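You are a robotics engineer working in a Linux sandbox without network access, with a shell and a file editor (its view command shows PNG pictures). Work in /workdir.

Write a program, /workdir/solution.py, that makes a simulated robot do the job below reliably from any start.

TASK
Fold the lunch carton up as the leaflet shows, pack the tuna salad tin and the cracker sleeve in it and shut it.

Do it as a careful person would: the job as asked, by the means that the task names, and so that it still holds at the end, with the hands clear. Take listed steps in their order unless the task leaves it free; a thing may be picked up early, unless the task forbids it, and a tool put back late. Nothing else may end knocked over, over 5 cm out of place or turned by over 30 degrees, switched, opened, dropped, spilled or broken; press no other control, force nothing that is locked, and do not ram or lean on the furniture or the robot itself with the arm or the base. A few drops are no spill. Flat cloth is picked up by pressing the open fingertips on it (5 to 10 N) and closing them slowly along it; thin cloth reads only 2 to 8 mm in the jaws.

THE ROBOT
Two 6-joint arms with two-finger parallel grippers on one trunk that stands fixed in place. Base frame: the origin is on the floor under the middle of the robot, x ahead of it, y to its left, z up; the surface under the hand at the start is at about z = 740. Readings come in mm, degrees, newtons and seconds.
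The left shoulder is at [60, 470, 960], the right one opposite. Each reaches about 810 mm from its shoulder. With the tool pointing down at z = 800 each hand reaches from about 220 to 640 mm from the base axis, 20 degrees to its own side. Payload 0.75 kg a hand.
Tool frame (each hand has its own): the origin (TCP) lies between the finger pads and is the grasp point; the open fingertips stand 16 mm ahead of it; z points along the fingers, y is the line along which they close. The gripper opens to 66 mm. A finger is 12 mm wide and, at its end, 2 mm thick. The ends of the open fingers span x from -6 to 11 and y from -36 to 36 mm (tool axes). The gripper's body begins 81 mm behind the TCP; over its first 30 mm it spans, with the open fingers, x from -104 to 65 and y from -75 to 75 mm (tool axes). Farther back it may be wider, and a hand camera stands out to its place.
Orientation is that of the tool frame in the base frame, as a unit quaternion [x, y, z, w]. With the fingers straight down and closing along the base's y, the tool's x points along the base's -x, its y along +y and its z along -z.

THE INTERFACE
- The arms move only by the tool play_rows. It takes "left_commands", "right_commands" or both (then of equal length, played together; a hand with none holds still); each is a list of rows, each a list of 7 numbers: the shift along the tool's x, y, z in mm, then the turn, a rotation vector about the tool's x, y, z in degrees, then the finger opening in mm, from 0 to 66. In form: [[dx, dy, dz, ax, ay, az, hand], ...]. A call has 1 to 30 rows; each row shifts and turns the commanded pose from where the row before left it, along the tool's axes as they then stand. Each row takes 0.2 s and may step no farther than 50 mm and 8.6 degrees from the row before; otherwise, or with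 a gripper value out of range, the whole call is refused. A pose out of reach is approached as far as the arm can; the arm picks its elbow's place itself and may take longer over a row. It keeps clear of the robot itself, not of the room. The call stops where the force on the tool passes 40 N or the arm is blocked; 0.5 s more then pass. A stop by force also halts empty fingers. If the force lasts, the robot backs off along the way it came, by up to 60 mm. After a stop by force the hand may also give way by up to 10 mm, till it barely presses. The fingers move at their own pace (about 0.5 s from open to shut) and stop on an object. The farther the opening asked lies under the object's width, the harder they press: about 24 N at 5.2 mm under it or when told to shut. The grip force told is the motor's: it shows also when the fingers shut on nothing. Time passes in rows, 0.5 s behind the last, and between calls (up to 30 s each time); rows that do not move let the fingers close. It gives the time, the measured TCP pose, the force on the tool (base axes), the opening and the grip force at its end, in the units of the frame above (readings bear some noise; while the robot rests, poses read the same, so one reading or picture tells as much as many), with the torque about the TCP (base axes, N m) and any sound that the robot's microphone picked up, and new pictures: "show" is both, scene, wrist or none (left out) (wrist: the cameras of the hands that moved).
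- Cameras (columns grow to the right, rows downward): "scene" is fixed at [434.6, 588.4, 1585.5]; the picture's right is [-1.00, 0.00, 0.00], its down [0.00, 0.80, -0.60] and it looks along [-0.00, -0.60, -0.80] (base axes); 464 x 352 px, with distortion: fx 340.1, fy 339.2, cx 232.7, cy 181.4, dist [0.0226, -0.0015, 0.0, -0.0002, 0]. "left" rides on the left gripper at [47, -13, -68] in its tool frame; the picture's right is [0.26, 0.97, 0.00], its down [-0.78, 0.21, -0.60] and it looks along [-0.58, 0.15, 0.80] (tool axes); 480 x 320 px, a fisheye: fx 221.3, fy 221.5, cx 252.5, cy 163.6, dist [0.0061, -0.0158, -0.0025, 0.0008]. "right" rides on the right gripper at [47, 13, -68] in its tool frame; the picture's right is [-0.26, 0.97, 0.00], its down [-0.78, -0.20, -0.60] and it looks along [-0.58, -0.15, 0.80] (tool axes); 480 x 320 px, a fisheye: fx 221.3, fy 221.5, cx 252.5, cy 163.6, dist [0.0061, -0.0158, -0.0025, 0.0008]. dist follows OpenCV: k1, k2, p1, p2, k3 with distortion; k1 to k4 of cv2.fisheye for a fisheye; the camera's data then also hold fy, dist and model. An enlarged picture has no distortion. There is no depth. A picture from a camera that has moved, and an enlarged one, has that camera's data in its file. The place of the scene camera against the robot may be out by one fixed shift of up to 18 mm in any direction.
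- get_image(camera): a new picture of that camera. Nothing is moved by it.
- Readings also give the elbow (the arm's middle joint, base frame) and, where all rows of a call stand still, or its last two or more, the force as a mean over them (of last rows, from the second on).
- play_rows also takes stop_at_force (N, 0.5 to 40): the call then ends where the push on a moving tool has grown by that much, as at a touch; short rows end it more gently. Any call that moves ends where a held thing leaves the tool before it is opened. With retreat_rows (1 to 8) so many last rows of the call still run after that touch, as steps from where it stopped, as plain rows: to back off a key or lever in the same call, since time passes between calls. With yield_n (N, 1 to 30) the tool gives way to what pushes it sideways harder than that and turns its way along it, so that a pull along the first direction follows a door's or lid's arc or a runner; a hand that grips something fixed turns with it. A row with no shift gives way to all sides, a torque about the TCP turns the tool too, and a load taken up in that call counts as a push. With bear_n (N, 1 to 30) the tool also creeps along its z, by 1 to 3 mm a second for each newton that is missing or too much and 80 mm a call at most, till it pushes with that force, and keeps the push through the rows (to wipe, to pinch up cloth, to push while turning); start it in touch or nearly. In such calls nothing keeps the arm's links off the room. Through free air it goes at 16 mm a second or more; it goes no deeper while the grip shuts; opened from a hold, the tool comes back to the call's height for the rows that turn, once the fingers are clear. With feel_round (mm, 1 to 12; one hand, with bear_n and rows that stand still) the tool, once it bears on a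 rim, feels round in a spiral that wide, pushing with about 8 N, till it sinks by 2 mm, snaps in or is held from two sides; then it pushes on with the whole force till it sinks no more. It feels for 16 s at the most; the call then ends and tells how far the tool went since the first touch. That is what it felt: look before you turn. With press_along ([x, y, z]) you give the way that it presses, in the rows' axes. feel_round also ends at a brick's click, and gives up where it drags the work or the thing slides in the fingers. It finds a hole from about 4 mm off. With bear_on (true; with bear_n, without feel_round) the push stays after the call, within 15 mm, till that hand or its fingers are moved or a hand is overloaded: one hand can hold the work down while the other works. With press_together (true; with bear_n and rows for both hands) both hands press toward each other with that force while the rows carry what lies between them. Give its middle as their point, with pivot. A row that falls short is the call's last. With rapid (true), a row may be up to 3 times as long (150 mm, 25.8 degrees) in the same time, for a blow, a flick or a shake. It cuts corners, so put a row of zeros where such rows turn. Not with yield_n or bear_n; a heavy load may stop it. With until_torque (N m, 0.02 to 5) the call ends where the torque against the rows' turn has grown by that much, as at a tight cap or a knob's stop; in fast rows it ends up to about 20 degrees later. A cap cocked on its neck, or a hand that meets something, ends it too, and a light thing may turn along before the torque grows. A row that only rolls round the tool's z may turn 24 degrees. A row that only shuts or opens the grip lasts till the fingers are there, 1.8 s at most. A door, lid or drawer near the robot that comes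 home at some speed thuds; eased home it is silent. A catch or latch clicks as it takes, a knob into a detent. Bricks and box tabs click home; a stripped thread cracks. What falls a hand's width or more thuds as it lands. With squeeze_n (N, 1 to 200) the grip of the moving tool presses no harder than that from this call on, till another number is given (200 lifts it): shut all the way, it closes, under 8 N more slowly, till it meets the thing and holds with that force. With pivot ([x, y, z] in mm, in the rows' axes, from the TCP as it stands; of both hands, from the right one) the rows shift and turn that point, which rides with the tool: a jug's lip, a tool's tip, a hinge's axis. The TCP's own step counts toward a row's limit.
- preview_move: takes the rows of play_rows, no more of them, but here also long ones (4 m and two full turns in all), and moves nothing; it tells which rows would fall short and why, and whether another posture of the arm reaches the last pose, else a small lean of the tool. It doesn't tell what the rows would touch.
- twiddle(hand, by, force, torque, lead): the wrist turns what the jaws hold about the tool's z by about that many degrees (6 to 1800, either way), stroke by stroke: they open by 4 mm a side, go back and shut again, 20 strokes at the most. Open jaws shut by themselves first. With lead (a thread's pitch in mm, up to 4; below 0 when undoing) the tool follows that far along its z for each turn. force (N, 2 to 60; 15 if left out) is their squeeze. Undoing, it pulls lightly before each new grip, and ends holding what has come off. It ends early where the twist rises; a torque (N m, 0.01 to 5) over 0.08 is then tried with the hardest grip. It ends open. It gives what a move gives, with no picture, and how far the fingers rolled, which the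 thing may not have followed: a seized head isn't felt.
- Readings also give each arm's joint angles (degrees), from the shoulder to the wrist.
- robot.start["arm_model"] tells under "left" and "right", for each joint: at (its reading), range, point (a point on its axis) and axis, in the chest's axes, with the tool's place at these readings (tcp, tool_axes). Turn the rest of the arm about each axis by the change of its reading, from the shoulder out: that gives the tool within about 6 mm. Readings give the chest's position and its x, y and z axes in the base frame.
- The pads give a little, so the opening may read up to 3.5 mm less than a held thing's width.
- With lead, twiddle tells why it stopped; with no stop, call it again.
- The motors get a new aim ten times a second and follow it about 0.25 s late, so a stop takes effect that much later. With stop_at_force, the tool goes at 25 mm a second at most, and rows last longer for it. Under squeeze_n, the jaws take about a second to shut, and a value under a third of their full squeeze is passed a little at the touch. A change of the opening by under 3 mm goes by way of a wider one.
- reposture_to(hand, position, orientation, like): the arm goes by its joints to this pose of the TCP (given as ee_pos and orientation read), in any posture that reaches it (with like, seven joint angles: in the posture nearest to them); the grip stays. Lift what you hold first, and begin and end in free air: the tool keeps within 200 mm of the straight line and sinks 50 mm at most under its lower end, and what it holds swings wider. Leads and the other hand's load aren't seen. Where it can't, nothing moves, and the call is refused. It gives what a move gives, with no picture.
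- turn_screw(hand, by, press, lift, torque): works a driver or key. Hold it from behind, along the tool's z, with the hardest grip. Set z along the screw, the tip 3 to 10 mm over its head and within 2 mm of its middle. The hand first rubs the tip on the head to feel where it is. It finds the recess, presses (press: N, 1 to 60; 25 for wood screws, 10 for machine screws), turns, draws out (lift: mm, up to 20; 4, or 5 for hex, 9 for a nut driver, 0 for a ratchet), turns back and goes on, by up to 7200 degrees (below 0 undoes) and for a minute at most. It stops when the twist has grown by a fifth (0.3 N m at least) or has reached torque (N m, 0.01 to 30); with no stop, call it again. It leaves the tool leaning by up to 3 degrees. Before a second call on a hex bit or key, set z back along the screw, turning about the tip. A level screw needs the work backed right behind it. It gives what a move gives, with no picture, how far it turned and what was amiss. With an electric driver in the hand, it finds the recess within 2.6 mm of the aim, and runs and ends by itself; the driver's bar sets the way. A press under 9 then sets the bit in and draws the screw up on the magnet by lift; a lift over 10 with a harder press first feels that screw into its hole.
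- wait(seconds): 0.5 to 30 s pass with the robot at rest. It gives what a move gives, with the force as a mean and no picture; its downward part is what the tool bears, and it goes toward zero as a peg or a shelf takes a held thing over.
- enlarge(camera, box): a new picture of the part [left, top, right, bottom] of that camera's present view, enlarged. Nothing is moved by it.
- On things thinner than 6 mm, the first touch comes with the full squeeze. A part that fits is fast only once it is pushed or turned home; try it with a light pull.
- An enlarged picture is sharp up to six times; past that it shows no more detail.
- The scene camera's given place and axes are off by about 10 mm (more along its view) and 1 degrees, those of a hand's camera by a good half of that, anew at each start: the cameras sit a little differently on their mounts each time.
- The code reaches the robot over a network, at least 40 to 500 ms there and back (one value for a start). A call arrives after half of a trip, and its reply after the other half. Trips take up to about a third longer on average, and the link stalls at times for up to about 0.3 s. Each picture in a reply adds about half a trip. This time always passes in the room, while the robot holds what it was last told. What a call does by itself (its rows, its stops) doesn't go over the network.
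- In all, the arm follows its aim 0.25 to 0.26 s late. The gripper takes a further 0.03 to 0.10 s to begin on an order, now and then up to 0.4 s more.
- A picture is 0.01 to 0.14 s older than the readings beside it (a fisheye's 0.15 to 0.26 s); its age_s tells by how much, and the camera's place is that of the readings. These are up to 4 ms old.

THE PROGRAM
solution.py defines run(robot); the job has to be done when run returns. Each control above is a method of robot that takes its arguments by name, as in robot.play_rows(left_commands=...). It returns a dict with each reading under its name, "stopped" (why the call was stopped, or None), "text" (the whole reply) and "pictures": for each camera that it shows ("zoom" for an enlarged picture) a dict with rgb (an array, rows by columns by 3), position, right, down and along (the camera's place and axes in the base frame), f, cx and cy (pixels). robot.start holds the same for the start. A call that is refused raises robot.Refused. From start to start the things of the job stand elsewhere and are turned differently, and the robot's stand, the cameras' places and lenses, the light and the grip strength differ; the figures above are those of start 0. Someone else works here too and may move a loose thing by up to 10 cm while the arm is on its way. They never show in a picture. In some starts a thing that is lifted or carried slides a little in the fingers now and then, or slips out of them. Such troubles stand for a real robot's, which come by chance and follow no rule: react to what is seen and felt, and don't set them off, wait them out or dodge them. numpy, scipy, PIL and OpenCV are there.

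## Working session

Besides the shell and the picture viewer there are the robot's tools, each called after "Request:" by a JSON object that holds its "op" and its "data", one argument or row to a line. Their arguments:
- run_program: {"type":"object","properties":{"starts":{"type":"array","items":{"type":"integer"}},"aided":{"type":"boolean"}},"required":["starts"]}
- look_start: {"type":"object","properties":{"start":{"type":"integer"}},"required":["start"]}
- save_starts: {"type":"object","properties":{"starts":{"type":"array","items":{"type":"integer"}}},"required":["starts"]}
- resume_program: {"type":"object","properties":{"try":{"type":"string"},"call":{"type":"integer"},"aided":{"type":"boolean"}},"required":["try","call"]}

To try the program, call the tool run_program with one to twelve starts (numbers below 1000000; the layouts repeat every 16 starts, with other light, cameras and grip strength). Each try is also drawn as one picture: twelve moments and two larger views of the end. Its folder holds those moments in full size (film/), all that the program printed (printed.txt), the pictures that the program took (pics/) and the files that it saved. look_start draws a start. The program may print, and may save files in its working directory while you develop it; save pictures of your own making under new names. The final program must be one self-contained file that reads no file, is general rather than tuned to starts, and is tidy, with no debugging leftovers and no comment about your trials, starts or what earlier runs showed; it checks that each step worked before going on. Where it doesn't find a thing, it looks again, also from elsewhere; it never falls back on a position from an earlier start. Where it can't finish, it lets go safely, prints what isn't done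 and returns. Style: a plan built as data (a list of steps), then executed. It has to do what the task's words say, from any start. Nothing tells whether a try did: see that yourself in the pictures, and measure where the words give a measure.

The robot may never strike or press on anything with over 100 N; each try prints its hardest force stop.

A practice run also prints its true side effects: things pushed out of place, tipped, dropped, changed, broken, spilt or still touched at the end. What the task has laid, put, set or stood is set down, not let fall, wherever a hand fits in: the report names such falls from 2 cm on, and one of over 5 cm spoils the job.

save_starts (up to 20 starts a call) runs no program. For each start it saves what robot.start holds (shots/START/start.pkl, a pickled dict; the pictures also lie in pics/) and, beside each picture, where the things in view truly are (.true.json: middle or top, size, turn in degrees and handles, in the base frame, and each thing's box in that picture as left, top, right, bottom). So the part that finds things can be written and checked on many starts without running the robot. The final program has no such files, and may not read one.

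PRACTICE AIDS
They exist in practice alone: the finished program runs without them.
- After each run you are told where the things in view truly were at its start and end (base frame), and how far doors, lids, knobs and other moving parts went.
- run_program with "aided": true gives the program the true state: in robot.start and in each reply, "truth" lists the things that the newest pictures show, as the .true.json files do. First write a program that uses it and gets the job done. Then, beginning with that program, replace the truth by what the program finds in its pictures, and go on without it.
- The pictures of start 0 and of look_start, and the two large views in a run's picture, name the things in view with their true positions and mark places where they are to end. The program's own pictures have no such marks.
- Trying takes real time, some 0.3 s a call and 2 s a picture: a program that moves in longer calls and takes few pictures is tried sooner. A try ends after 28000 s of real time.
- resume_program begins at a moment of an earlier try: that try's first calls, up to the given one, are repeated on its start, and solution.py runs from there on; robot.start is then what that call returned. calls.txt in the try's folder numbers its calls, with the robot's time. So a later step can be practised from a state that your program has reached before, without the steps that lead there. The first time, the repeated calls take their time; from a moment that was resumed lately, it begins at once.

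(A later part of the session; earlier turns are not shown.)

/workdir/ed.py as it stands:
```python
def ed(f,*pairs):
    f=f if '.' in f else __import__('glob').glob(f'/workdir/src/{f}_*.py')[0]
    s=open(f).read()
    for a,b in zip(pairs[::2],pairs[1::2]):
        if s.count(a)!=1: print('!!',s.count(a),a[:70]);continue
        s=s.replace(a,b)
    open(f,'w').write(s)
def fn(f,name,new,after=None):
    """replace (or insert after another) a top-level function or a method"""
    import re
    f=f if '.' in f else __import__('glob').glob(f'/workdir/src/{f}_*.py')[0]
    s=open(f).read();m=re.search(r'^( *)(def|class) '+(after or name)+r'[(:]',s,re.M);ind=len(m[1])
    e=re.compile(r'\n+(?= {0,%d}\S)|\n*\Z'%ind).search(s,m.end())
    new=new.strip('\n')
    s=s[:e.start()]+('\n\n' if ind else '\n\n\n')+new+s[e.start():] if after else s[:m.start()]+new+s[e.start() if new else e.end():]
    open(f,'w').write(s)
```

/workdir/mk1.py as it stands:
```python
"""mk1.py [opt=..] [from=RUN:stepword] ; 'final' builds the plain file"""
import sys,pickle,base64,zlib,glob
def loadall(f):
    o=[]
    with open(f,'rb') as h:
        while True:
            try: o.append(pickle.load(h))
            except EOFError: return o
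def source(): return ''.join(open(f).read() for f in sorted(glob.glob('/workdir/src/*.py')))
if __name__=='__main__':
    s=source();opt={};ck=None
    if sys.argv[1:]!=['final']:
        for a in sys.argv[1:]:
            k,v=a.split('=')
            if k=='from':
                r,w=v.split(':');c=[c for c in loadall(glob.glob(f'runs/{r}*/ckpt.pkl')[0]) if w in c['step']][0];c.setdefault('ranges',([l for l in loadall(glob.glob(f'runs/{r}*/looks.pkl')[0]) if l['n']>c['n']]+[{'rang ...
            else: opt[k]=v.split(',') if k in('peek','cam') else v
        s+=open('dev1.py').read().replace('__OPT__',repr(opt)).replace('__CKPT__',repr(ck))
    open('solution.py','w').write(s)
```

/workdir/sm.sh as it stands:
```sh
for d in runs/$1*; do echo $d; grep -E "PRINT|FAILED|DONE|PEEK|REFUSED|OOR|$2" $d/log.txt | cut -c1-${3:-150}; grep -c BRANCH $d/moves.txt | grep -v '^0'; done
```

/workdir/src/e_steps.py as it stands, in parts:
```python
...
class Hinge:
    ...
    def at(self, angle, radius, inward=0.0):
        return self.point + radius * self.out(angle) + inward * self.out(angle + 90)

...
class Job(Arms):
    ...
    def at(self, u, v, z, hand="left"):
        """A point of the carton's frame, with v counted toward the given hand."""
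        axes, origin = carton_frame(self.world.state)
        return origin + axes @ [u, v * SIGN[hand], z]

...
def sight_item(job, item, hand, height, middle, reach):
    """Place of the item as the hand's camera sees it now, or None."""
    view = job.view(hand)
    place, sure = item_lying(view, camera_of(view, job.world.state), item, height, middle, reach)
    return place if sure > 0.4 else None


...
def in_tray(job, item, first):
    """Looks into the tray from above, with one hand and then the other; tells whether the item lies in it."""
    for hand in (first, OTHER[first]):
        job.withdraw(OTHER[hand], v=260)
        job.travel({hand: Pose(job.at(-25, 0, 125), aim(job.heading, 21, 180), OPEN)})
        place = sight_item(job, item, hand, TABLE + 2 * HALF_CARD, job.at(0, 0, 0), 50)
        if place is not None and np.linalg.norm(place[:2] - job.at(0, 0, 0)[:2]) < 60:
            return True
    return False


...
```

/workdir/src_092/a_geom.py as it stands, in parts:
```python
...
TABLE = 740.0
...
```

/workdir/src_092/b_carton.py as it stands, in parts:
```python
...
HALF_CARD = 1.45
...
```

View /workdir/v/m.png

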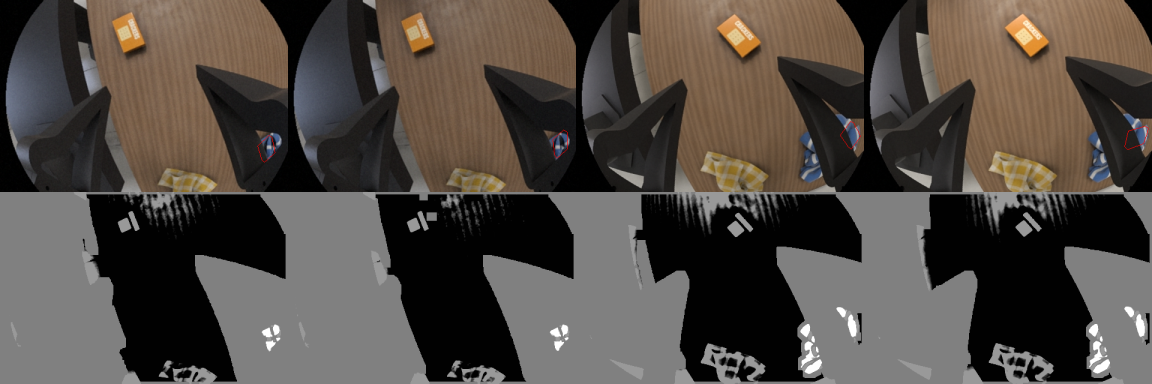

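```bash
cd /workdir && python3 - <<'E'
from ed import *
ed('e','    return place if sure > 0.4 else None','    return place if sure > 0.3 and abs(place[:2] - middle[:2]).max() < reach else None',
'''        place = sight_item(job, item, hand, TABLE + 2 * HALF_CARD, job.at(0, 0, 0), 50)
        if place is not None and np.linalg.norm(place[:2] - job.at(0, 0, 0)[:2]) < 60:
''','''        if sight_item(job, item, hand, TABLE + 2 * HALF_CARD, job.at(0, 0, 0), 60) is not None:
''')
E
python3 mk1.py
```

```text
(no output)
```

Request:
{"op": "run_program", "data": {
  "starts": [17,21,23,28,35,38,42,43],
  "aided": true
}}

```text
start 17: the program ran to its end; ended at 1110 s after 635 calls; force stops 0; side effects: none; picture: runs/094_start17/film.png
truly, at the start (base frame, mm): lunch carton middle [364.0, 51.0, 741.0], turned -83.0 degrees; tuna salad tin middle [411.0, 304.0, 749.0], turned -104.0 degrees; lunch carton inside top [368.0, 51.0, 743.0], turned -83.0 degrees; cracker sleeve middle [437.0, -295.0, 749.0], turned -99.0 degrees; lunch carton right inner wall middle [385.0, -132.0, 741.0], turned to -0.0 degrees (shut 90.0, open 0.0); lunch carton right wall top middle [381.0, -98.0, 741.0], turned to -0.0 degrees (shut 90.0, open 0.0); lunch carton right front ear middle [297.0, -59.0, 741.0], turned to -0.0 degrees (shut 90.0, open 0.0); lunch carton right outer wall middle [377.0, -63.0, 741.0], turned to -0.0 degrees (shut 90.0, open 0.0); lunch carton right back ear middle [454.0, -41.0, 741.0], turned to 0.0 degrees (shut 90.0, open 0.0); lunch carton left outer wall middle [350.0, 165.0, 741.0], turned to -0.0 degrees (shut 90.0, open 0.0); lunch carton left wall top middle [346.0, 200.0, 741.0], turned to -0.0 degrees (shut 90.0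, open 0.0); lunch carton left front ear middle [273.0, 142.0, 741.0], turned to -0.0 degrees (shut 90.0, open 0.0); lunch carton left inner wall middle [342.0, 233.0, 741.0], turned to -0.0 degrees (shut 90.0, open 0.0); lunch carton front wall middle [284.0, 41.0, 741.0], turned to 0.0 degrees (shut 90.0, open 0.0); lunch carton left back ear middle [430.0, 161.0, 741.0], turned to 0.0 degrees (shut 90.0, open 0.0); lunch carton back wall middle [444.0, 60.0, 741.0], turned to -0.0 degrees (shut 90.0, open 0.0)
truly, at the end (base frame, mm): lunch carton middle [347.0, 25.0, 741.0], turned -92.0 degrees; tuna salad tin middle [350.0, -9.0, 752.0], turned 1.0 degrees; lunch carton inside top [351.0, 25.0, 743.0], turned -92.0 degrees; cracker sleeve middle [350.0, 49.0, 752.0], turned 180.0 degrees; lunch carton right wall top middle [345.0, -55.0, 804.0], turned to 94.0 degrees (shut 90.0, open 0.0); lunch carton left wall top middle [349.0, 106.0, 804.0], turned to 93.8 degrees (shut 90.0, open 0.0); lunch carton right lid wing middle [346.0, -46.0, 781.0], turned to 92.2 degrees (shut 90.0, open 0.0); lunch carton left lid wing middle [350.0, 97.0, 781.0], turned to 91.3 degrees (shut 90.0, open 0.0); lunch carton right outer wall middle [345.0, -58.0, 773.0], turned to 89.6 degrees (shut 90.0, open 0.0); lunch carton right inner wall middle [345.0, -51.0, 773.0], turned to 85.3 degrees (shut 90.0, open 0.0); lunch carton right front ear middle [314.0, -54.0, 773.0], turned to 89.5 degrees (shut 90.0, open 0.0); lunch carton left outer wall middle [349.0, 109.0, 773.0], turned to 89.6 degrees (shut 90.0, open 0.0); lunch carton left inner wall middle [349.0, 102.0, 773.0], turned to 85.6 degrees (shut 90.0, open 0.0); lunch carton left front ear middle [319.0, 106.0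, 773.0], turned to 89.4 degrees (shut 90.0, open 0.0); lunch carton right back ear middle [372.0, -55.0, 771.0], turned to 89.4 degrees (shut 90.0, open 0.0); lunch carton left back ear middle [376.0, 105.0, 771.0], turned to 89.4 degrees (shut 90.0, open 0.0)
truly, parts that move: lunch carton right inner wall turns from 90 (shut) to 0 (open) degrees: -0 at the start, -0.1 to 112.4 on the way, 85.3 at the end; lunch carton right wall top turns from 90 (shut) to 0 (open) degrees: -0 at the start, -0 to 95 on the way, 94 at the end; lunch carton right front ear turns from 90 (shut) to 0 (open) degrees: -0 at the start, -29.6 to 172 on the way, 89.5 at the end; lunch carton right outer wall turns from 90 (shut) to 0 (open) degrees: -0 at the start, -0.2 to 90.7 on the way, 89.6 at the end; lunch carton right back ear turns from 90 (shut) to 0 (open) degrees: 0 at the start, -11.5 to 141.3 on the way, 89.4 at the end; lunch carton left outer wall turns from 90 (shut) to 0 (open) degrees: -0 at the start, -0 to 90.5 on the way, 89.6 at the end; lunch carton left wall top turns from 90 (shut) to 0 (open) degrees: -0 at the start, -0 to 94.7 on the way, 93.8 at the end; lunch carton left front ear turns from 90 (shut) to 0 (open) degrees: -0 at the start, -29.6 to 172 on the way, 89.4 at the end

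start 21: the program ran to its end; ended at 1235 s after 620 calls; force stops 0; side effects: lc crackers was dropped, not set down; picture: runs/094_start21/film.png
truly, at the start (base frame, mm): lunch carton middle [361.0, -26.0, 741.0], turned -74.0 degrees; tuna salad tin middle [408.0, 353.0, 749.0], turned -119.0 degrees; lunch carton inside top [364.0, -25.0, 743.0], turned -74.0 degrees; cracker sleeve middle [294.0, -309.0, 749.0], turned -97.0 degrees; lunch carton right wall top middle [403.0, -170.0, 741.0], turned to -0.0 degrees (shut 90.0, open 0.0); lunch carton right outer wall middle [393.0, -136.0, 741.0], turned to -0.0 degrees (shut 90.0, open 0.0); lunch carton right inner wall middle [412.0, -202.0, 741.0], turned to -0.0 degrees (shut 90.0, open 0.0); lunch carton right front ear middle [313.0, -145.0, 741.0], turned to -0.0 degrees (shut 90.0, open 0.0); lunch carton left inner wall middle [309.0, 151.0, 741.0], turned to -0.0 degrees (shut 90.0, open 0.0); lunch carton left back ear middle [408.0, 94.0, 741.0], turned to 0.0 degrees (shut 90.0, open 0.0); lunch carton right back ear middle [465.0, -101.0, 741.0], turned to 0.0 degrees (shut 90.0, open 0.0); lunch carton left lid wing middle [487.0, 110.0, 741.0], turned to 0.0 degrees (shut 90.0, open 0.0); lunch carton left wall top middle [318.0, 118.0, 741.0], turned to -0.0 degrees (shut 90.0, open 0.0); lunch carton left outer wall middle [328.0, 85.0, 741.0], turned to -0.0 degrees (shut 90.0, open 0.0); lunch carton front wall middle [284.0, -48.0, 741.0], turned to 0.0 degrees (shut 90.0, open 0.0); lunch carton back wall middle [438.0, -3.0, 741.0], turned to -0.0 degrees (shut 90.0, open 0.0)
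truly, at the end (base frame, mm): lunch carton middle [351.0, 18.0, 741.0], turned -90.0 degrees; tuna salad tin middle [353.0, -11.0, 752.0], turned 1.0 degrees; lunch carton inside top [355.0, 18.0, 743.0], turned -90.0 degrees; cracker sleeve middle [358.0, 64.0, 767.0], turned -174.0 degrees; lunch carton left lid wing middle [412.0, 113.0, 851.0], turned to 0.1 degrees (shut 90.0, open 0.0); lunch carton right lid wing middle [412.0, -76.0, 851.0], turned to 0.1 degrees (shut 90.0, open 0.0); lunch carton left wall top middle [351.0, 99.0, 804.0], turned to 91.4 degrees (shut 90.0, open 0.0); lunch carton right wall top middle [351.0, -62.0, 804.0], turned to 91.7 degrees (shut 90.0, open 0.0); lunch carton tuck flap middle [420.0, 18.0, 926.0], turned to 0.2 degrees (shut 90.0, open 0.0); lunch carton lid middle [412.0, 18.0, 851.0], turned to 0.1 degrees (shut 90.0, open 0.0); lunch carton left outer wall middle [351.0, 102.0, 773.0], turned to 89.5 degrees (shut 90.0, open 0.0); lunch carton right outer wall middle [351.0, -65.0, 773.0], turned to 89.5 degrees (shut 90.0, open 0.0); lunch carton left inner wall middle [351.0, 95.0, 774.0], turned to 88.0 degrees (shut 90.0, open 0.0); lunch carton right inner wall middle [351.0, -58.0, 774.0], turned to 87.6 degrees (shut 90.0, open 0.0); lunch carton left front ear middle [322.0, 98.0, 772.0], turned to 89.4 degrees (shut 90.0, open 0.0); lunch carton right front ear middle [323.0, -62.0, 772.0], turned to 89.4 degrees (shut 90.0, open 0.0)
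truly, parts that move: lunch carton right wall top turns from 90 (shut) to 0 (open) degrees: -0 at the start, -0 to 96.8 on the way, 91.7 at the end; lunch carton right outer wall turns from 90 (shut) to 0 (open) degrees: -0 at the start, -0.3 to 90.5 on the way, 89.5 at the end; lunch carton right inner wall turns from 90 (shut) to 0 (open) degrees: -0 at the start, -0.1 to 113.3 on the way, 87.6 at the end; lunch carton right front ear turns from 90 (shut) to 0 (open) degrees: -0 at the start, -28.2 to 172 on the way, 89.4 at the end; lunch carton left inner wall turns from 90 (shut) to 0 (open) degrees: -0 at the start, -0 to 112.3 on the way, 88 at the end; lunch carton left back ear turns from 90 (shut) to 0 (open) degrees: 0 at the start, -12.5 to 138.7 on the way, 89.4 at the end; lunch carton right back ear turns from 90 (shut) to 0 (open) degrees: 0 at the start, -12.5 to 141.6 on the way, 89.4 at the end; lunch carton left lid wing turns from 90 (shut) to 0 (open) degrees: 0 at the start, 0 to 0.2 on the way, 0.1 at the end

start 23: the program ran to its end; ended at 1151 s after 582 calls; force stops 0; side effects: none; picture: runs/094_start23/film.png
truly, at the start (base frame, mm): lunch carton middle [328.0, 26.0, 741.0], turned -85.0 degrees; tuna salad tin middle [354.0, 321.0, 749.0], turned -72.0 degrees; lunch carton inside top [332.0, 26.0, 743.0], turned -85.0 degrees; cracker sleeve middle [329.0, -301.0, 749.0], turned -79.0 degrees; lunch carton left outer wall middle [318.0, 140.0, 741.0], turned to -0.0 degrees (shut 90.0, open 0.0); lunch carton left wall top middle [315.0, 175.0, 741.0], turned to -0.0 degrees (shut 90.0, open 0.0); lunch carton left back ear middle [397.0, 133.0, 741.0], turned to 0.0 degrees (shut 90.0, open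 0.0); lunch carton left front ear middle [240.0, 120.0, 741.0], turned to -0.0 degrees (shut 90.0, open 0.0); lunch carton left inner wall middle [312.0, 209.0, 741.0], turned to -0.0 degrees (shut 90.0, open 0.0); lunch carton back wall middle [408.0, 33.0, 741.0], turned to -0.0 degrees (shut 90.0, open 0.0); lunch carton front wall middle [248.0, 19.0, 741.0], turned to 0.0 degrees (shut 90.0, open 0.0); lunch carton left lid wing middle [478.0, 134.0, 741.0], turned to 0.0 degrees (shut 90.0, open 0.0); lunch carton lid middle [486.0, 40.0, 741.0], turned to -0.0 degrees (shut 90.0, open 0.0); lunch carton right front ear middle [258.0, -82.0, 741.0], turned to -0.0 degrees (shut 90.0, open 0.0); lunch carton right back ear middle [415.0, -68.0, 741.0], turned to 0.0 degrees (shut 90.0, open 0.0); lunch carton right outer wall middle [338.0, -89.0, 741.0], turned to -0.0 degrees (shut 90.0, open 0.0)
truly, at the end (base frame, mm): lunch carton middle [342.0, 24.0, 741.0], turned -91.0 degrees; tuna salad tin middle [342.0, -5.0, 752.0], turned -3.0 degrees; lunch carton inside top [346.0, 24.0, 743.0], turned -91.0 degrees; cracker sleeve middle [344.0, 50.0, 752.0], turned 179.0 degrees; lunch carton right wall top middle [342.0, -56.0, 804.0], turned to 94.6 degrees (shut 90.0, open 0.0); lunch carton left wall top middle [343.0, 104.0, 804.0], turned to 93.8 degrees (shut 90.0, open 0.0); lunch carton right lid wing middle [343.0, -47.0, 779.0], turned to 92.7 degrees (shut 90.0, open 0.0); lunch carton left lid wing middle [345.0, 95.0, 779.0], turned to 92.6 degrees (shut 90.0, open 0.0); lunch carton right outer wall middle [341.0, -60.0, 773.0], turned to 89.6 degrees (shut 90.0, open 0.0); lunch carton left outer wall middle [343.0, 107.0, 773.0], turned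 to 89.6 degrees (shut 90.0, open 0.0); lunch carton right inner wall middle [342.0, -52.0, 773.0], turned to 84.7 degrees (shut 90.0, open 0.0); lunch carton left inner wall middle [343.0, 100.0, 773.0], turned to 85.6 degrees (shut 90.0, open 0.0); lunch carton left front ear middle [314.0, 104.0, 772.0], turned to 89.4 degrees (shut 90.0, open 0.0); lunch carton right front ear middle [313.0, -56.0, 772.0], turned to 89.4 degrees (shut 90.0, open 0.0); lunch carton left back ear middle [370.0, 104.0, 771.0], turned to 89.4 degrees (shut 90.0, open 0.0); lunch carton lid middle [343.0, 24.0, 802.0], turned to 91.6 degrees (shut 90.0, open 0.0)
truly, parts that move: lunch carton left outer wall turns from 90 (shut) to 0 (open) degrees: -0 at the start, -0.1 to 90.5 on the way, 89.6 at the end; lunch carton left wall top turns from 90 (shut) to 0 (open) degrees: -0 at the start, -0 to 94.6 on the way, 93.8 at the end; lunch carton left back ear turns from 90 (shut) to 0 (open) degrees: 0 at the start, -14.7 to 135.8 on the way, 89.4 at the end; lunch carton left front ear turns from 90 (shut) to 0 (open) degrees: -0 at the start, -27.9 to 172 on the way, 89.4 at the end; lunch carton left inner wall turns from 90 (shut) to 0 (open) degrees: -0 at the start, -0.1 to 111 on the way, 85.6 at the end; lunch carton back wall turns from 90 (shut) to 0 (open) degrees: -0 at the start, -0.1 to 143.3 on the way, 91.2 at the end; lunch carton front wall turns from 90 (shut) to 0 (open) degrees: 0 at the start, 0 to 146.5 on the way, 87.6 at the end; lunch carton left lid wing turns from 90 (shut) to 0 (open) degrees: 0 at the start, 0 to 172 on the way, 92.6 at the end

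start 28: the program ran to its end; ended at 1220 s after 603 calls; force stops 0; side effects: none; picture: runs/094_start28/film.png
truly, at the start (base frame, mm): lunch carton middle [332.0, 22.0, 741.0], turned -89.0 degrees; tuna salad tin middle [349.0, 327.0, 749.0], turned -101.0 degrees; lunch carton inside top [336.0, 22.0, 743.0], turned -89.0 degrees; cracker sleeve middle [406.0, -263.0, 749.0], turned -94.0 degrees; lunch carton right wall top middle [334.0, -128.0, 741.0], turned to -0.0 degrees (shut 90.0, open 0.0); lunch carton right outer wall middle [333.0, -93.0, 741.0], turned to -0.0 degrees (shut 90.0, open 0.0); lunch carton right inner wall middle [334.0, -162.0, 741.0], turned to -0.0 degrees (shut 90.0, open 0.0); lunch carton right front ear middle [254.0, -81.0, 741.0], turned to -0.0 degrees (shut 90.0, open 0.0); lunch carton right back ear middle [412.0, -78.0, 741.0], turned to 0.0 degrees (shut 90.0, open 0.0); lunch carton left inner wall middle [329.0, 206.0, 741.0], turned to -0.0 degrees (shut 90.0, open 0.0); lunch carton left wall top middle [330.0, 172.0, 741.0], turned to -0.0 degrees (shut 90.0, open 0.0); lunch carton left back ear middle [409.0, 124.0, 741.0], turned to 0.0 degrees (shut 90.0, open 0.0); lunch carton left lid wing middle [489.0, 119.0, 741.0], turned to 0.0 degrees (shut 90.0, open 0.0); lunch carton left outer wall middle [330.0, 137.0, 741.0], turned to -0.0 degrees (shut 90.0, open 0.0); lunch carton front wall middle [252.0, 21.0, 741.0], turned to 0.0 degrees (shut 90.0, open 0.0); lunch carton back wall middle [412.0, 23.0, 741.0], turned to -0.0 degrees (shut 90.0, open 0.0)
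truly, at the end (base frame, mm): lunch carton middle [339.0, 17.0, 741.0], turned -92.0 degrees; tuna salad tin middle [343.0, -14.0, 752.0], turned -1.0 degrees; lunch carton inside top [343.0, 17.0, 743.0], turned -92.0 degrees; cracker sleeve middle [342.0, 42.0, 752.0], turned 180.0 degrees; lunch carton left wall top middle [341.0, 97.0, 804.0], turned to 94.5 degrees (shut 90.0, open 0.0); lunch carton right wall top middle [337.0, -64.0, 804.0], turned to 94.6 degrees (shut 90.0, open 0.0); lunch carton left lid wing middle [343.0, 87.0, 779.0], turned to 93.3 degrees (shut 90.0, open 0.0); lunch carton right lid wing middle [339.0, -54.0, 779.0], turned to 93.3 degrees (shut 90.0, open 0.0); lunch carton left outer wall middle [342.0, 100.0, 773.0], turned to 89.6 degrees (shut 90.0, open 0.0); lunch carton right outer wall middle [337.0, -67.0, 773.0], turned to 89.6 degrees (shut 90.0, open 0.0); lunch carton left inner wall middle [341.0, 93.0, 773.0], turned to 84.9 degrees (shut 90.0, open 0.0); lunch carton left front ear middle [312.0, 98.0, 773.0], turned to 89.4 degrees (shut 90.0, open 0.0); lunch carton right inner wall middle [337.0, -60.0, 773.0], turned to 84.7 degrees (shut 90.0, open 0.0); lunch carton right front ear middle [307.0, -63.0, 773.0], turned to 89.4 degrees (shut 90.0, open 0.0); lunch carton left back ear middle [368.0, 96.0, 771.0], turned to 89.4 degrees (shut 90.0, open 0.0); lunch carton right back ear middle [364.0, -64.0, 771.0], turned to 89.4 degrees (shut 90.0, open 0.0)
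truly, parts that move: lunch carton right wall top turns from 90 (shut) to 0 (open) degrees: -0 at the start, -0 to 94.7 on the way, 94.6 at the end; lunch carton right outer wall turns from 90 (shut) to 0 (open) degrees: -0 at the start, -0.2 to 90.5 on the way, 89.6 at the end; lunch carton right inner wall turns from 90 (shut) to 0 (open) degrees: -0 at the start, -0 to 113.2 on the way, 84.7 at the end; lunch carton right front ear turns from 90 (shut) to 0 (open) degrees: -0 at the start, -25.3 to 172 on the way, 89.4 at the end; lunch carton right back ear turns from 90 (shut) to 0 (open) degrees: 0 at the start, -13.9 to 137.8 on the way, 89.4 at the end; lunch carton left inner wall turns from 90 (shut) to 0 (open) degrees: -0 at the start, -0.1 to 109 on the way, 84.9 at the end; lunch carton left wall top turns from 90 (shut) to 0 (open) degrees: -0 at the start, -0 to 94.8 on the way, 94.5 at the end; lunch carton left back ear turns from 90 (shut) to 0 (open) degrees: 0 at the start, -13.9 to 135.8 on the way, 89.4 at the end

start 35: the program ran to its end; ended at 1400 s after 631 calls; force stops 0; side effects: none; picture: runs/094_start35/film.png
truly, at the start (base frame, mm): lunch carton middle [340.0, 69.0, 741.0], turned -68.0 degrees; tuna salad tin middle [415.0, 351.0, 749.0], turned -63.0 degrees; lunch carton inside top [343.0, 70.0, 743.0], turned -68.0 degrees; cracker sleeve middle [293.0, -229.0, 749.0], turned -82.0 degrees; lunch carton right front ear middle [305.0, -55.0, 741.0], turned to -0.0 degrees (shut 90.0, open 0.0); lunch carton right outer wall middle [383.0, -38.0, 741.0], turned to -0.0 degrees (shut 90.0, open 0.0); lunch carton right wall top middle [396.0, -70.0, 741.0], turned to -0.0 degrees (shut 90.0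, open 0.0); lunch carton right inner wall middle [409.0, -102.0, 741.0], turned to -0.0 degrees (shut 90.0, open 0.0); lunch carton right back ear middle [451.0, 4.0, 741.0], turned to 0.0 degrees (shut 90.0, open 0.0); lunch carton front wall middle [265.0, 38.0, 741.0], turned to 0.0 degrees (shut 90.0, open 0.0); lunch carton back wall middle [414.0, 99.0, 741.0], turned to -0.0 degrees (shut 90.0, open 0.0); lunch carton left lid wing middle [451.0, 216.0, 741.0], turned to 0.0 degrees (shut 90.0, open 0.0); lunch carton left back ear middle [375.0, 192.0, 741.0], turned to 0.0 degrees (shut 90.0, open 0.0); lunch carton right lid wing middle [523.0, 41.0, 741.0], turned to 0.0 degrees (shut 90.0, open 0.0); lunch carton left inner wall middle [270.0, 239.0, 741.0], turned to -0.0 degrees (shut 90.0, open 0.0); lunch carton left wall top middle [283.0, 207.0, 741.0], turned to -0.0 degrees (shut 90.0, open 0.0)
truly, at the end (base frame, mm): lunch carton middle [355.0, 20.0, 741.0], turned -91.0 degrees; tuna salad tin middle [355.0, -12.0, 752.0], turned -2.0 degrees; lunch carton inside top [359.0, 20.0, 743.0], turned -91.0 degrees; cracker sleeve middle [358.0, 46.0, 752.0], turned 178.0 degrees; lunch carton right wall top middle [354.0, -60.0, 804.0], turned to 94.8 degrees (shut 90.0, open 0.0); lunch carton left wall top middle [356.0, 100.0, 804.0], turned to 94.0 degrees (shut 90.0, open 0.0); lunch carton right lid wing middle [356.0, -50.0, 779.0], turned to 94.7 degrees (shut 90.0, open 0.0); lunch carton right outer wall middle [354.0, -63.0, 773.0], turned to 89.6 degrees (shut 90.0, open 0.0); lunch carton right inner wall middle [354.0, -56.0, 773.0], turned to 84.6 degrees (shut 90.0, open 0.0); lunch carton right front ear middle [323.0, -59.0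, 773.0], turned to 89.4 degrees (shut 90.0, open 0.0); lunch carton left lid wing middle [358.0, 90.0, 779.0], turned to 94.5 degrees (shut 90.0, open 0.0); lunch carton left outer wall middle [356.0, 104.0, 773.0], turned to 89.6 degrees (shut 90.0, open 0.0); lunch carton left inner wall middle [356.0, 97.0, 773.0], turned to 85.3 degrees (shut 90.0, open 0.0); lunch carton right back ear middle [381.0, -60.0, 771.0], turned to 89.4 degrees (shut 90.0, open 0.0); lunch carton left front ear middle [326.0, 101.0, 773.0], turned to 89.4 degrees (shut 90.0, open 0.0); lunch carton left back ear middle [383.0, 100.0, 771.0], turned to 89.4 degrees (shut 90.0, open 0.0)
truly, parts that move: lunch carton right front ear turns from 90 (shut) to 0 (open) degrees: -0 at the start, -26.7 to 172 on the way, 89.4 at the end; lunch carton right outer wall turns from 90 (shut) to 0 (open) degrees: -0 at the start, -0.2 to 90.6 on the way, 89.6 at the end; lunch carton right wall top turns from 90 (shut) to 0 (open) degrees: -0 at the start, -0 to 97.6 on the way, 94.8 at the end; lunch carton right inner wall turns from 90 (shut) to 0 (open) degrees: -0 at the start, -0 to 112.3 on the way, 84.6 at the end; lunch carton right back ear turns from 90 (shut) to 0 (open) degrees: 0 at the start, -16 to 139.9 on the way, 89.4 at the end; lunch carton front wall turns from 90 (shut) to 0 (open) degrees: 0 at the start, 0 to 146 on the way, 84.9 at the end; lunch carton back wall turns from 90 (shut) to 0 (open) degrees: -0 at the start, -0.2 to 143.6 on the way, 91.2 at the end; lunch carton left lid wing turns from 90 (shut) to 0 (open) degrees: 0 at the start, -0.5 to 172 on the way, 94.5 at the end

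start 38: the program ran to its end; ended at 1109 s after 608 calls; force stops 0; side effects: none; picture: runs/094_start38/film.png
truly, at the start (base frame, mm): lunch carton middle [334.0, 72.0, 741.0], turned -71.0 degrees; tuna salad tin middle [368.0, 303.0, 749.0], turned -104.0 degrees; lunch carton inside top [338.0, 73.0, 743.0], turned -71.0 degrees; cracker sleeve middle [385.0, -301.0, 749.0], turned -97.0 degrees; lunch carton right wall top middle [384.0, -69.0, 741.0], turned to -0.0 degrees (shut 90.0, open 0.0); lunch carton right inner wall middle [395.0, -101.0, 741.0], turned to -0.0 degrees (shut 90.0, open 0.0); lunch carton right front ear middle [293.0, -50.0, 741.0], turned to -0.0 degrees (shut 90.0, open 0.0); lunch carton right outer wall middle [372.0, -36.0, 741.0], turned to -0.0 degrees (shut 90.0, open 0.0); lunch carton right back ear middle [442.0, 3.0, 741.0], turned to 0.0 degrees (shut 90.0, open 0.0); lunch carton front wall middle [258.0, 45.0, 741.0], turned to 0.0 degrees (shut 90.0, open 0.0); lunch carton left outer wall middle [295.0, 180.0, 741.0], turned to -0.0 degrees (shut 90.0, open 0.0); lunch carton left wall top middle [284.0, 213.0, 741.0], turned to -0.0 degrees (shut 90.0, open 0.0); lunch carton left back ear middle [375.0, 194.0, 741.0], turned to 0.0 degrees (shut 90.0, open 0.0); lunch carton left front ear middle [226.0, 141.0, 741.0], turned to -0.0 degrees (shut 90.0, open 0.0); lunch carton left inner wall middle [273.0, 245.0, 741.0], turned to -0.0 degrees (shut 90.0, open 0.0); lunch carton back wall middle [410.0, 99.0, 741.0], turned to -0.0 degrees (shut 90.0, open 0.0)
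truly, at the end (base frame, mm): lunch carton middle [343.0, 21.0, 741.0], turned -90.0 degrees; tuna salad tin middle [344.0, -9.0, 752.0], turned -2.0 degrees; cracker sleeve middle [345.0, 46.0, 752.0], turned 179.0 degrees; lunch carton left wall top middle [343.0, 101.0, 804.0], turned to 94.1 degrees (shut 90.0, open 0.0); lunch carton right wall top middle [342.0, -59.0, 804.0], turned to 94.7 degrees (shut 90.0, open 0.0); lunch carton left lid wing middle [345.0, 92.0, 779.0], turned to 92.1 degrees (shut 90.0, open 0.0); lunch carton left outer wall middle [343.0, 105.0, 773.0], turned to 89.6 degrees (shut 90.0, open 0.0); lunch carton left front ear middle [314.0, 101.0, 773.0], turned to 89.4 degrees (shut 90.0, open 0.0); lunch carton left inner wall middle [343.0, 97.0, 773.0], turned to 85.3 degrees (shut 90.0, open 0.0); lunch carton right lid wing middle [344.0, -50.0, 779.0], turned to 92.9 degrees (shut 90.0, open 0.0); lunch carton right outer wall middle [342.0, -62.0, 773.0], turned to 89.6 degrees (shut 90.0, open 0.0); lunch carton right front ear middle [313.0, -59.0, 773.0], turned to 89.4 degrees (shut 90.0, open 0.0); lunch carton right inner wall middle [342.0, -55.0, 773.0], turned to 84.6 degrees (shut 90.0, open 0.0); lunch carton right back ear middle [369.0, -59.0, 771.0], turned to 89.4 degrees (shut 90.0, open 0.0); lunch carton lid middle [343.0, 21.0, 802.0], turned to 91.6 degrees (shut 90.0, open 0.0); lunch carton tuck flap middle [296.0, 21.0, 772.0], turned to 87.9 degrees (shut 90.0, open 0.0)
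truly, parts that move: lunch carton right wall top turns from 90 (shut) to 0 (open) degrees: -0 at the start, -0 to 94.9 on the way, 94.7 at the end; lunch carton right inner wall turns from 90 (shut) to 0 (open) degrees: -0 at the start, -0 to 112.7 on the way, 84.6 at the end; lunch carton right front ear turns from 90 (shut) to 0 (open) degrees: -0 at the start, -23.9 to 172 on the way, 89.4 at the end; lunch carton right outer wall turns from 90 (shut) to 0 (open) degrees: -0 at the start, -0.1 to 90.5 on the way, 89.6 at the end; lunch carton right back ear turns from 90 (shut) to 0 (open) degrees: 0 at the start, -11.6 to 136.4 on the way, 89.4 at the end; lunch carton front wall turns from 90 (shut) to 0 (open) degrees: 0 at the start, 0 to 145 on the way, 87.2 at the end; lunch carton left outer wall turns from 90 (shut) to 0 (open) degrees: -0 at the start, -0.1 to 90.5 on the way, 89.6 at the end; lunch carton left wall top turns from 90 (shut) to 0 (open) degrees: -0 at the start, -0 to 94.6 on the way, 94.1 at the end

start 42: the program ran to its end; ended at 1099 s after 603 calls; force stops 0; side effects: none; picture: runs/094_start42/film.png
truly, at the start (base frame, mm): lunch carton middle [356.0, 26.0, 741.0], turned -64.0 degrees; tuna salad tin middle [414.0, 329.0, 749.0], turned -94.0 degrees; lunch carton inside top [360.0, 28.0, 743.0], turned -64.0 degrees; cracker sleeve middle [376.0, -317.0, 749.0], turned -121.0 degrees; lunch carton right inner wall middle [438.0, -138.0, 741.0], turned to -0.0 degrees (shut 90.0, open 0.0); lunch carton right wall top middle [423.0, -108.0, 741.0], turned to -0.0 degrees (shut 90.0, open 0.0); lunch carton right front ear middle [331.0, -100.0, 741.0], turned to -0.0 degrees (shut 90.0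, open 0.0); lunch carton right outer wall middle [408.0, -77.0, 741.0], turned to -0.0 degrees (shut 90.0, open 0.0); lunch carton right back ear middle [472.0, -29.0, 741.0], turned to 0.0 degrees (shut 90.0, open 0.0); lunch carton front wall middle [285.0, -9.0, 741.0], turned to 0.0 degrees (shut 90.0, open 0.0); lunch carton left wall top middle [290.0, 160.0, 741.0], turned to -0.0 degrees (shut 90.0, open 0.0); lunch carton left outer wall middle [305.0, 129.0, 741.0], turned to -0.0 degrees (shut 90.0, open 0.0); lunch carton left inner wall middle [275.0, 191.0, 741.0], turned to -0.0 degrees (shut 90.0, open 0.0); lunch carton left back ear middle [382.0, 152.0, 741.0], turned to 0.0 degrees (shut 90.0, open 0.0); lunch carton left front ear middle [241.0, 82.0, 741.0], turned to -0.0 degrees (shut 90.0, open 0.0); lunch carton back wall middle [429.0, 62.0, 741.0], turned to -0.0 degrees (shut 90.0, open 0.0)
truly, at the end (base frame, mm): lunch carton middle [344.0, 24.0, 741.0], turned -90.0 degrees; tuna salad tin middle [347.0, -8.0, 752.0], turned -1.0 degrees; lunch carton inside top [348.0, 24.0, 743.0], turned -90.0 degrees; lunch carton right wall top middle [344.0, -56.0, 804.0], turned to 94.3 degrees (shut 90.0, open 0.0); lunch carton left wall top middle [344.0, 105.0, 804.0], turned to 94.3 degrees (shut 90.0, open 0.0); lunch carton right lid wing middle [346.0, -47.0, 779.0], turned to 92.0 degrees (shut 90.0, open 0.0); lunch carton right outer wall middle [344.0, -59.0, 773.0], turned to 89.6 degrees (shut 90.0, open 0.0); lunch carton left lid wing middle [346.0, 96.0, 779.0], turned to 92.0 degrees (shut 90.0, open 0.0); lunch carton right inner wall middle [344.0, -52.0, 773.0], turned to 85.1 degrees (shut 90.0, open 0.0); lunch carton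 right front ear middle [315.0, -56.0, 773.0], turned to 89.4 degrees (shut 90.0, open 0.0); lunch carton left outer wall middle [344.0, 108.0, 773.0], turned to 89.6 degrees (shut 90.0, open 0.0); lunch carton left inner wall middle [344.0, 101.0, 773.0], turned to 85.1 degrees (shut 90.0, open 0.0); lunch carton left front ear middle [315.0, 105.0, 773.0], turned to 89.4 degrees (shut 90.0, open 0.0); lunch carton left back ear middle [371.0, 105.0, 771.0], turned to 89.4 degrees (shut 90.0, open 0.0); lunch carton lid middle [344.0, 24.0, 802.0], turned to 91.6 degrees (shut 90.0, open 0.0); lunch carton tuck flap middle [298.0, 24.0, 772.0], turned to 87.9 degrees (shut 90.0, open 0.0)
truly, parts that move: lunch carton right inner wall turns from 90 (shut) to 0 (open) degrees: -0 at the start, -0.1 to 113.4 on the way, 85.1 at the end; lunch carton right wall top turns from 90 (shut) to 0 (open) degrees: -0 at the start, -0 to 96.5 on the way, 94.3 at the end; lunch carton right front ear turns from 90 (shut) to 0 (open) degrees: -0 at the start, -27.9 to 172 on the way, 89.4 at the end; lunch carton right outer wall turns from 90 (shut) to 0 (open) degrees: -0 at the start, -0.1 to 90.4 on the way, 89.6 at the end; lunch carton right back ear turns from 90 (shut) to 0 (open) degrees: 0 at the start, -27.8 to 141 on the way, 89.4 at the end; lunch carton front wall turns from 90 (shut) to 0 (open) degrees: 0 at the start, 0 to 147.1 on the way, 86.9 at the end; lunch carton left wall top turns from 90 (shut) to 0 (open) degrees: -0 at the start, -0 to 95.1 on the way, 94.3 at the end; lunch carton left outer wall turns from 90 (shut) to 0 (open) degrees: -0 at the start, -0 to 90.5 on the way, 89.6 at the end

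start 43: the program ran to its end; ended at 1244 s after 687 calls; force stops 0; side effects: none; picture: runs/094_start43/film.png
truly, at the start (base frame, mm): lunch carton middle [387.0, 8.0, 741.0], turned -61.0 degrees; tuna salad tin middle [414.0, 342.0, 749.0], turned -111.0 degrees; lunch carton inside top [390.0, 10.0, 743.0], turned -61.0 degrees; cracker sleeve middle [336.0, -301.0, 749.0], turned -117.0 degrees; lunch carton left wall top middle [314.0, 139.0, 741.0], turned to -0.0 degrees (shut 90.0, open 0.0); lunch carton left outer wall middle [331.0, 109.0, 741.0], turned to -0.0 degrees (shut 90.0, open 0.0); lunch carton left inner wall middle [298.0, 169.0, 741.0], turned to -0.0 degrees (shut 90.0, open 0.0); lunch carton left back ear middle [407.0, 135.0, 741.0], turned to 0.0 degrees (shut 90.0, open 0.0); lunch carton left front ear middle [269.0, 58.0, 741.0], turned to -0.0 degrees (shut 90.0, open 0.0); lunch carton right front ear middle [367.0, -119.0, 741.0], turned to -0.0 degrees (shut 90.0, open 0.0); lunch carton back wall middle [457.0, 47.0, 741.0], turned to -0.0 degrees (shut 90.0, open 0.0); lunch carton left lid wing middle [480.0, 168.0, 741.0], turned to 0.0 degrees (shut 90.0, open 0.0); lunch carton front wall middle [317.0, -31.0, 741.0], turned to 0.0 degrees (shut 90.0, open 0.0); lunch carton right wall top middle [459.0, -123.0, 741.0], turned to -0.0 degrees (shut 90.0, open 0.0); lunch carton right inner wall middle [476.0, -153.0, 741.0], turned to -0.0 degrees (shut 90.0, open 0.0); lunch carton right outer wall middle [443.0, -93.0, 741.0], turned to -0.0 degrees (shut 90.0, open 0.0)
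truly, at the end (base frame, mm): lunch carton middle [348.0, 20.0, 741.0], turned -91.0 degrees; tuna salad tin middle [350.0, -10.0, 752.0], turned -1.0 degrees; cracker sleeve middle [351.0, 45.0, 752.0], turned 179.0 degrees; lunch carton right wall top middle [347.0, -61.0, 804.0], turned to 94.8 degrees (shut 90.0, open 0.0); lunch carton left wall top middle [349.0, 100.0, 804.0], turned to 94.6 degrees (shut 90.0, open 0.0); lunch carton right lid wing middle [349.0, -51.0, 779.0], turned to 92.9 degrees (shut 90.0, open 0.0); lunch carton right outer wall middle [347.0, -64.0, 773.0], turned to 89.6 degrees (shut 90.0, open 0.0); lunch carton left lid wing middle [351.0, 91.0, 779.0], turned to 91.6 degrees (shut 90.0, open 0.0); lunch carton left outer wall middle [349.0, 103.0, 773.0], turned to 89.6 degrees (shut 90.0, open 0.0); lunch carton right inner wall middle [347.0, -57.0, 773.0], turned to 84.5 degrees (shut 90.0, open 0.0); lunch carton right front ear middle [317.0, -60.0, 773.0], turned to 89.4 degrees (shut 90.0, open 0.0); lunch carton left inner wall middle [349.0, 96.0, 773.0], turned to 84.8 degrees (shut 90.0, open 0.0); lunch carton right back ear middle [374.0, -61.0, 771.0], turned to 89.4 degrees (shut 90.0, open 0.0); lunch carton left back ear middle [376.0, 99.0, 771.0], turned to 89.4 degrees (shut 90.0, open 0.0); lunch carton lid middle [348.0, 20.0, 802.0], turned to 91.6 degrees (shut 90.0, open 0.0); lunch carton tuck flap middle [301.0, 20.0, 772.0], turned to 87.9 degrees (shut 90.0, open 0.0)
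truly, parts that move: lunch carton left wall top turns from 90 (shut) to 0 (open) degrees: -0 at the start, -0 to 94.9 on the way, 94.6 at the end; lunch carton left outer wall turns from 90 (shut) to 0 (open) degrees: -0 at the start, -0 to 90.5 on the way, 89.6 at the end; lunch carton left inner wall turns from 90 (shut) to 0 (open) degrees: -0 at the start, -0 to 104.6 on the way, 84.8 at the end; lunch carton left back ear turns from 90 (shut) to 0 (open) degrees: 0 at the start, -12.6 to 133.9 on the way, 89.4 at the end; lunch carton left front ear turns from 90 (shut) to 0 (open) degrees: -0 at the start, -27.8 to 172 on the way, 89.4 at the end; lunch carton right front ear turns from 90 (shut) to 0 (open) degrees: -0 at the start, -27.8 to 172 on the way, 89.4 at the end; lunch carton back wall turns from 90 (shut) to 0 (open) degrees: -0 at the start, -0 to 142.3 on the way, 91.2 at the end; lunch carton left lid wing turns from 90 (shut) to 0 (open) degrees: 0 at the start, -0.6 to 172 on the way, 91.6 at the end
```

```bash
cd /workdir; sh sm.sh 094 "thud|crack" 170 | grep -v -E "ITEM|STEP"
```

```text
runs/094_start17
   TEXT 154 grip:3 ["right hand OOR: row 10 (row 10: the arm can't take that pose from this posture; short by 3.0 mm and 2.0 degrees)"]
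PRINT Trying to raise the back wall: out of reach
DONE 635 1110.3
runs/094_start21
PRINT Trying to pack the cracker sleeve: the cracker sleeve wasn't where it had been seen
   TEXT 509 pick_item:8 ["right hand OOR: row 3 (row 3: the arm would meet the robot's body; short by 7.0 mm and 1.0 degrees)"]
   TEXT 510 pick_item:9 ["right hand OOR: row 1 (row 1: the arm would meet the robot's body; short by 10.0 mm and 0.0 degrees)"]
   TEXT 511 pick_item:9 ["right hand OOR: row 1 (row 1: the arm would meet the robot's body; short by 10.0 mm and 1.0 degrees)"]
   TEXT 512 pick_item:9 ["right hand OOR: row 1 (row 1: the arm would meet the robot's body; short by 10.0 mm and 1.0 degrees)"]
   TEXT 519 pack_item:14 ['heard: thud', 'stopped in row 11 (right hand): the held thing left the tool; the comm']
PRINT Trying to pack the cracker sleeve: the cracker sleeve slipped out of the fingers
PRINT Trying to pack the cracker sleeve: the cracker sleeve isn't to be seen
PRINT Trying to pack the cracker sleeve: the cracker sleeve isn't to be seen
FAILED pack the cracker sleeve
runs/094_start23
DONE 582 1150.9
runs/094_start28
DONE 603 1219.7
runs/094_start35
   TEXT 357 roll_side:26 ["left hand OOR: row 9 (row 9: the arm can't take that pose from this posture; short by 6.0 mm and 4.0 degrees)"]
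PRINT Trying to roll the left inner wall in: out of reach
DONE 631 1399.4
runs/094_start38
PRINT Trying to shut the lid: the lid crease stands at 105 degrees, the tuck crease stands at 38 degrees
DONE 608 1109.0
runs/094_start42
DONE 603 1098.6
runs/094_start43
PRINT Trying to raise the back wall: the back crease stands at 0 degrees
PRINT Trying to pack the cracker sleeve: the cracker sleeve wasn't where it had been seen
DONE 687 1243.5
```

```bash
cd /workdir; grep -A16 "STEP pack the crac" runs/094_start21/log.txt | grep -v TEXT| cut -c1-120; awk '$1>=485 && $1<=522' runs/094_start21/moves.txt | grep -v -E "travel|back_off"| cut -c1-120; echo; grep -A6 "STEP pack the crac" runs/094_start43/log.txt | cut -c1-120; echo;  grep -A7 "STEP raise the back" runs/094_start43/log.txt | cut -c1-120; awk '$1>=150 && $1<=185' runs/094_start43/moves.txt | grep -E "raise_back:1[0-9]|hold_front" | cut -c1-120 | head -8; echo; grep -E "raise_back:1[0-9]" runs/094_start42/moves.txt | head -4 | cut -c1-120;  grep -A7 "STEP shut" runs/094_start38/log.txt | cut -c1-140
```

```text
STEP pack the cracker sleeve 478 994.1
  ITEM 481 crac [ 297.1 -309.7   83.3] [ 296.2 -307.8   83.   749.     0. ]
  ITEM 485 crac None [ 251.  -230.9   82.   749.     0. ]
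PRINT Trying to pack the cracker sleeve: the cracker sleeve wasn't where it had been seen
  LOOK 497 [352.5  19.7   0.2] err [0.2 0.1 0.1] ag 0.71 tilt 0 F=89(nan) B=84(nan) 
  ITEM 500 crac [ 251.2 -232.1   81.7] [ 251.  -230.9   82.   749.     0. ]
  ITEM 504 crac [ 251.4 -231.4   81.8] [ 251.  -230.9   82.   749.     0. ]
  LOOK 517 [352.5  19.8   0.1] err [ 0.2  0.2 -0. ] ag 0.64 tilt 0 F=87(nan) B=83(nan) 
PRINT Trying to pack the cracker sleeve: the cracker sleeve slipped out of the fingers
  LOOK 533 [352.8  18.9   0.3] err [ 0.4 -0.8  0.2] ag 0.68 tilt 0 F=89(nan) B=84(nan) 
  ITEM 537 crac None [359.2  65.4   6.  767.   90. ]
  ITEM 541 crac None [359.2  65.4   6.  767.   90. ]
502 pick_item:18 r at [-101.5 -238.3   38.5] miss [-1.3 -0.8 -0.5] F [ 0.7 -0.2  2.2] g 66.0 
505 pick_item:6 r at [-102.1 -238.7   28.5] miss [-2.  -1.9 -0.5] F [ 0.1 -1.1  2.3] g 66.0 
509 pick_item:8 r at [ -98.7 -235.9   18.4] miss [1.4 1.  9.4] F [-1.5 -1.2  2.6] g 66.0 
513 pick_item:10 r at [ -99.1 -235.4   40.7] miss [ 1.   1.4 31.7] F [ 2.2  2.8 -4.4] g 46.8 
514 pack_item:8 r at [ -95.1 -232.2   87.4] miss [ 5.   4.7 38.4] F [-0.2 -1.1 -5. ] g 46.8 
515 pack_item:11 r at [   1.4 -175.6  148.4] miss [ 6.4 -1.6 38.4] F [-3.5 -5.6 -0.2] g 46.8 

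STEP pack the cracker sleeve 527 951.3
  ITEM 530 crac [ 332.9 -300.5   62.6] [ 332.6 -299.4   63.   749.     0. ]
  ITEM 534 crac None [ 298.9 -231.2   63.   749.     0. ]
PRINT Trying to pack the cracker sleeve: the cracker sleeve wasn't where it had been seen
  LOOK 546 [353.2  18.6  -0.1] err [-0.   1.  -0.1] ag 0.66 tilt 0 F=89(nan) B=83(nan) 
  ITEM 549 crac [ 298.1 -231.6   62.8] [ 298.9 -231.2   63.   749.     0. ]
  ITEM 553 crac [ 299.5 -231.4   63. ] [ 298.9 -231.2   63.   749.     0. ]

STEP raise the back wall 167 271.5
  LOOK 177 [370.6   9.3  19.1] err [ 0.3 -0.1  0.2] ag 0.72 tilt 0 F=87 
  LOOK 205 [369.    7.9  18.7] err [ 0.1 -0.6 -0. ] ag 0.73 tilt 1 F=86 B=0 
PRINT Trying to raise the back wall: the back crease stands at 0 degrees
  LOOK 217 [368.9   7.8  18.6] err [-0.  -0.7 -0.1] ag 0.73 tilt 1 F=86 B=0 
  LOOK 229 [369.9  10.3  20.2] err [-0.1 -0.2  0.1] ag 0.73 tilt 0 F=86 
  LOOK 257 [364.9   8.   20.2] err [ 0.2  0.5 -0.2] ag 0.65 tilt 0 F=85(nan) B=83(nan) lbe=-7(-1) 
STEP fold the left front ear in 257 490.0
172 hold_front:13 r at [-51.7 -33.4  45.1] miss [-1.3  1.6  0.7] F [-4.6 -2.6  2.4] g 2.4 
173 hold_front:17 r at [-55.4 -42.8  44.9] miss [-0.6  1.1  0.4] F [-5.7 -3.9  2.9] g 2.4 
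178 raise_back:13 l at [228.8  86.2  42.4] miss [-1.   1.6 -0.4] F [-4.8  4.   2.9] g 66.0 
179 raise_back:15 r at [-79.3 -35.3  65.7] miss [-0.5 -0.3 -1.7] F [ 4.4  1.7 -3.4] g 2.4 
180 raise_back:16 l at [229.7  25.1  43.8] miss [-0.1  0.5  1.1] F [-6.1  5.7  3. ] g 66.0 
181 raise_back:17 r at [-51.  -34.5  44.6] miss [-0.8  0.4  0.2] F [-6.2 -2.8  3.6] g 2.4 

166 raise_back:13 l at [231.6  84.8  43. ] miss [1.8 0.2 0.2] F [-5.5  2.8  3.7] g 66.0 
167 raise_back:15 r at [-77.7 -34.7  65.6] miss [ 1.1  0.3 -1.8] F [ 4.9  1.6 -3.1] g 2.3 
168 raise_back:16 l at [228.9  25.   43.7] miss [-0.9  0.4  0.9] F [-5.8  5.7  3.5] g 66.0 
169 raise_back:17 r at [-52.1 -36.   46.6] miss [ 2.3 -0.2  2.1] F [-7.8 -2.4  4.8] g 2.3 
STEP shut the lid 570 1014.7
  LOOK 576 [351.9  23.   -0.8] err [-0.4  1.  -0.1] ag 0.79 tilt 0 F=90(nan) B=85(nan) T=50 ri=90(85) 
  LOOK 582 [350.8  20.8   0.2] err [-0.3  0.7 -0.1] ag 0.73 tilt 0 F=90 B=85 T=50 rt=90(95) ri=90(85) 
  LOOK 596 [342.5  18.7  -0.5] err [-4.3 -0.1  0.2] ag 0.62 tilt 0 F=94(nan) B=98(nan) L=105(nan) T=38(nan) ri=90(85) 
PRINT Trying to shut the lid: the lid crease stands at 105 degrees, the tuck crease stands at 38 degrees
  LOOK 608 [346.7  18.5  -0.2] err [-0.2 -0.4  0.4] ag 0.80 tilt 0 F=90(nan) B=91(nan) L=91(nan) T=82(nan) ri=90(85) 
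DONE 608 1109.0
```

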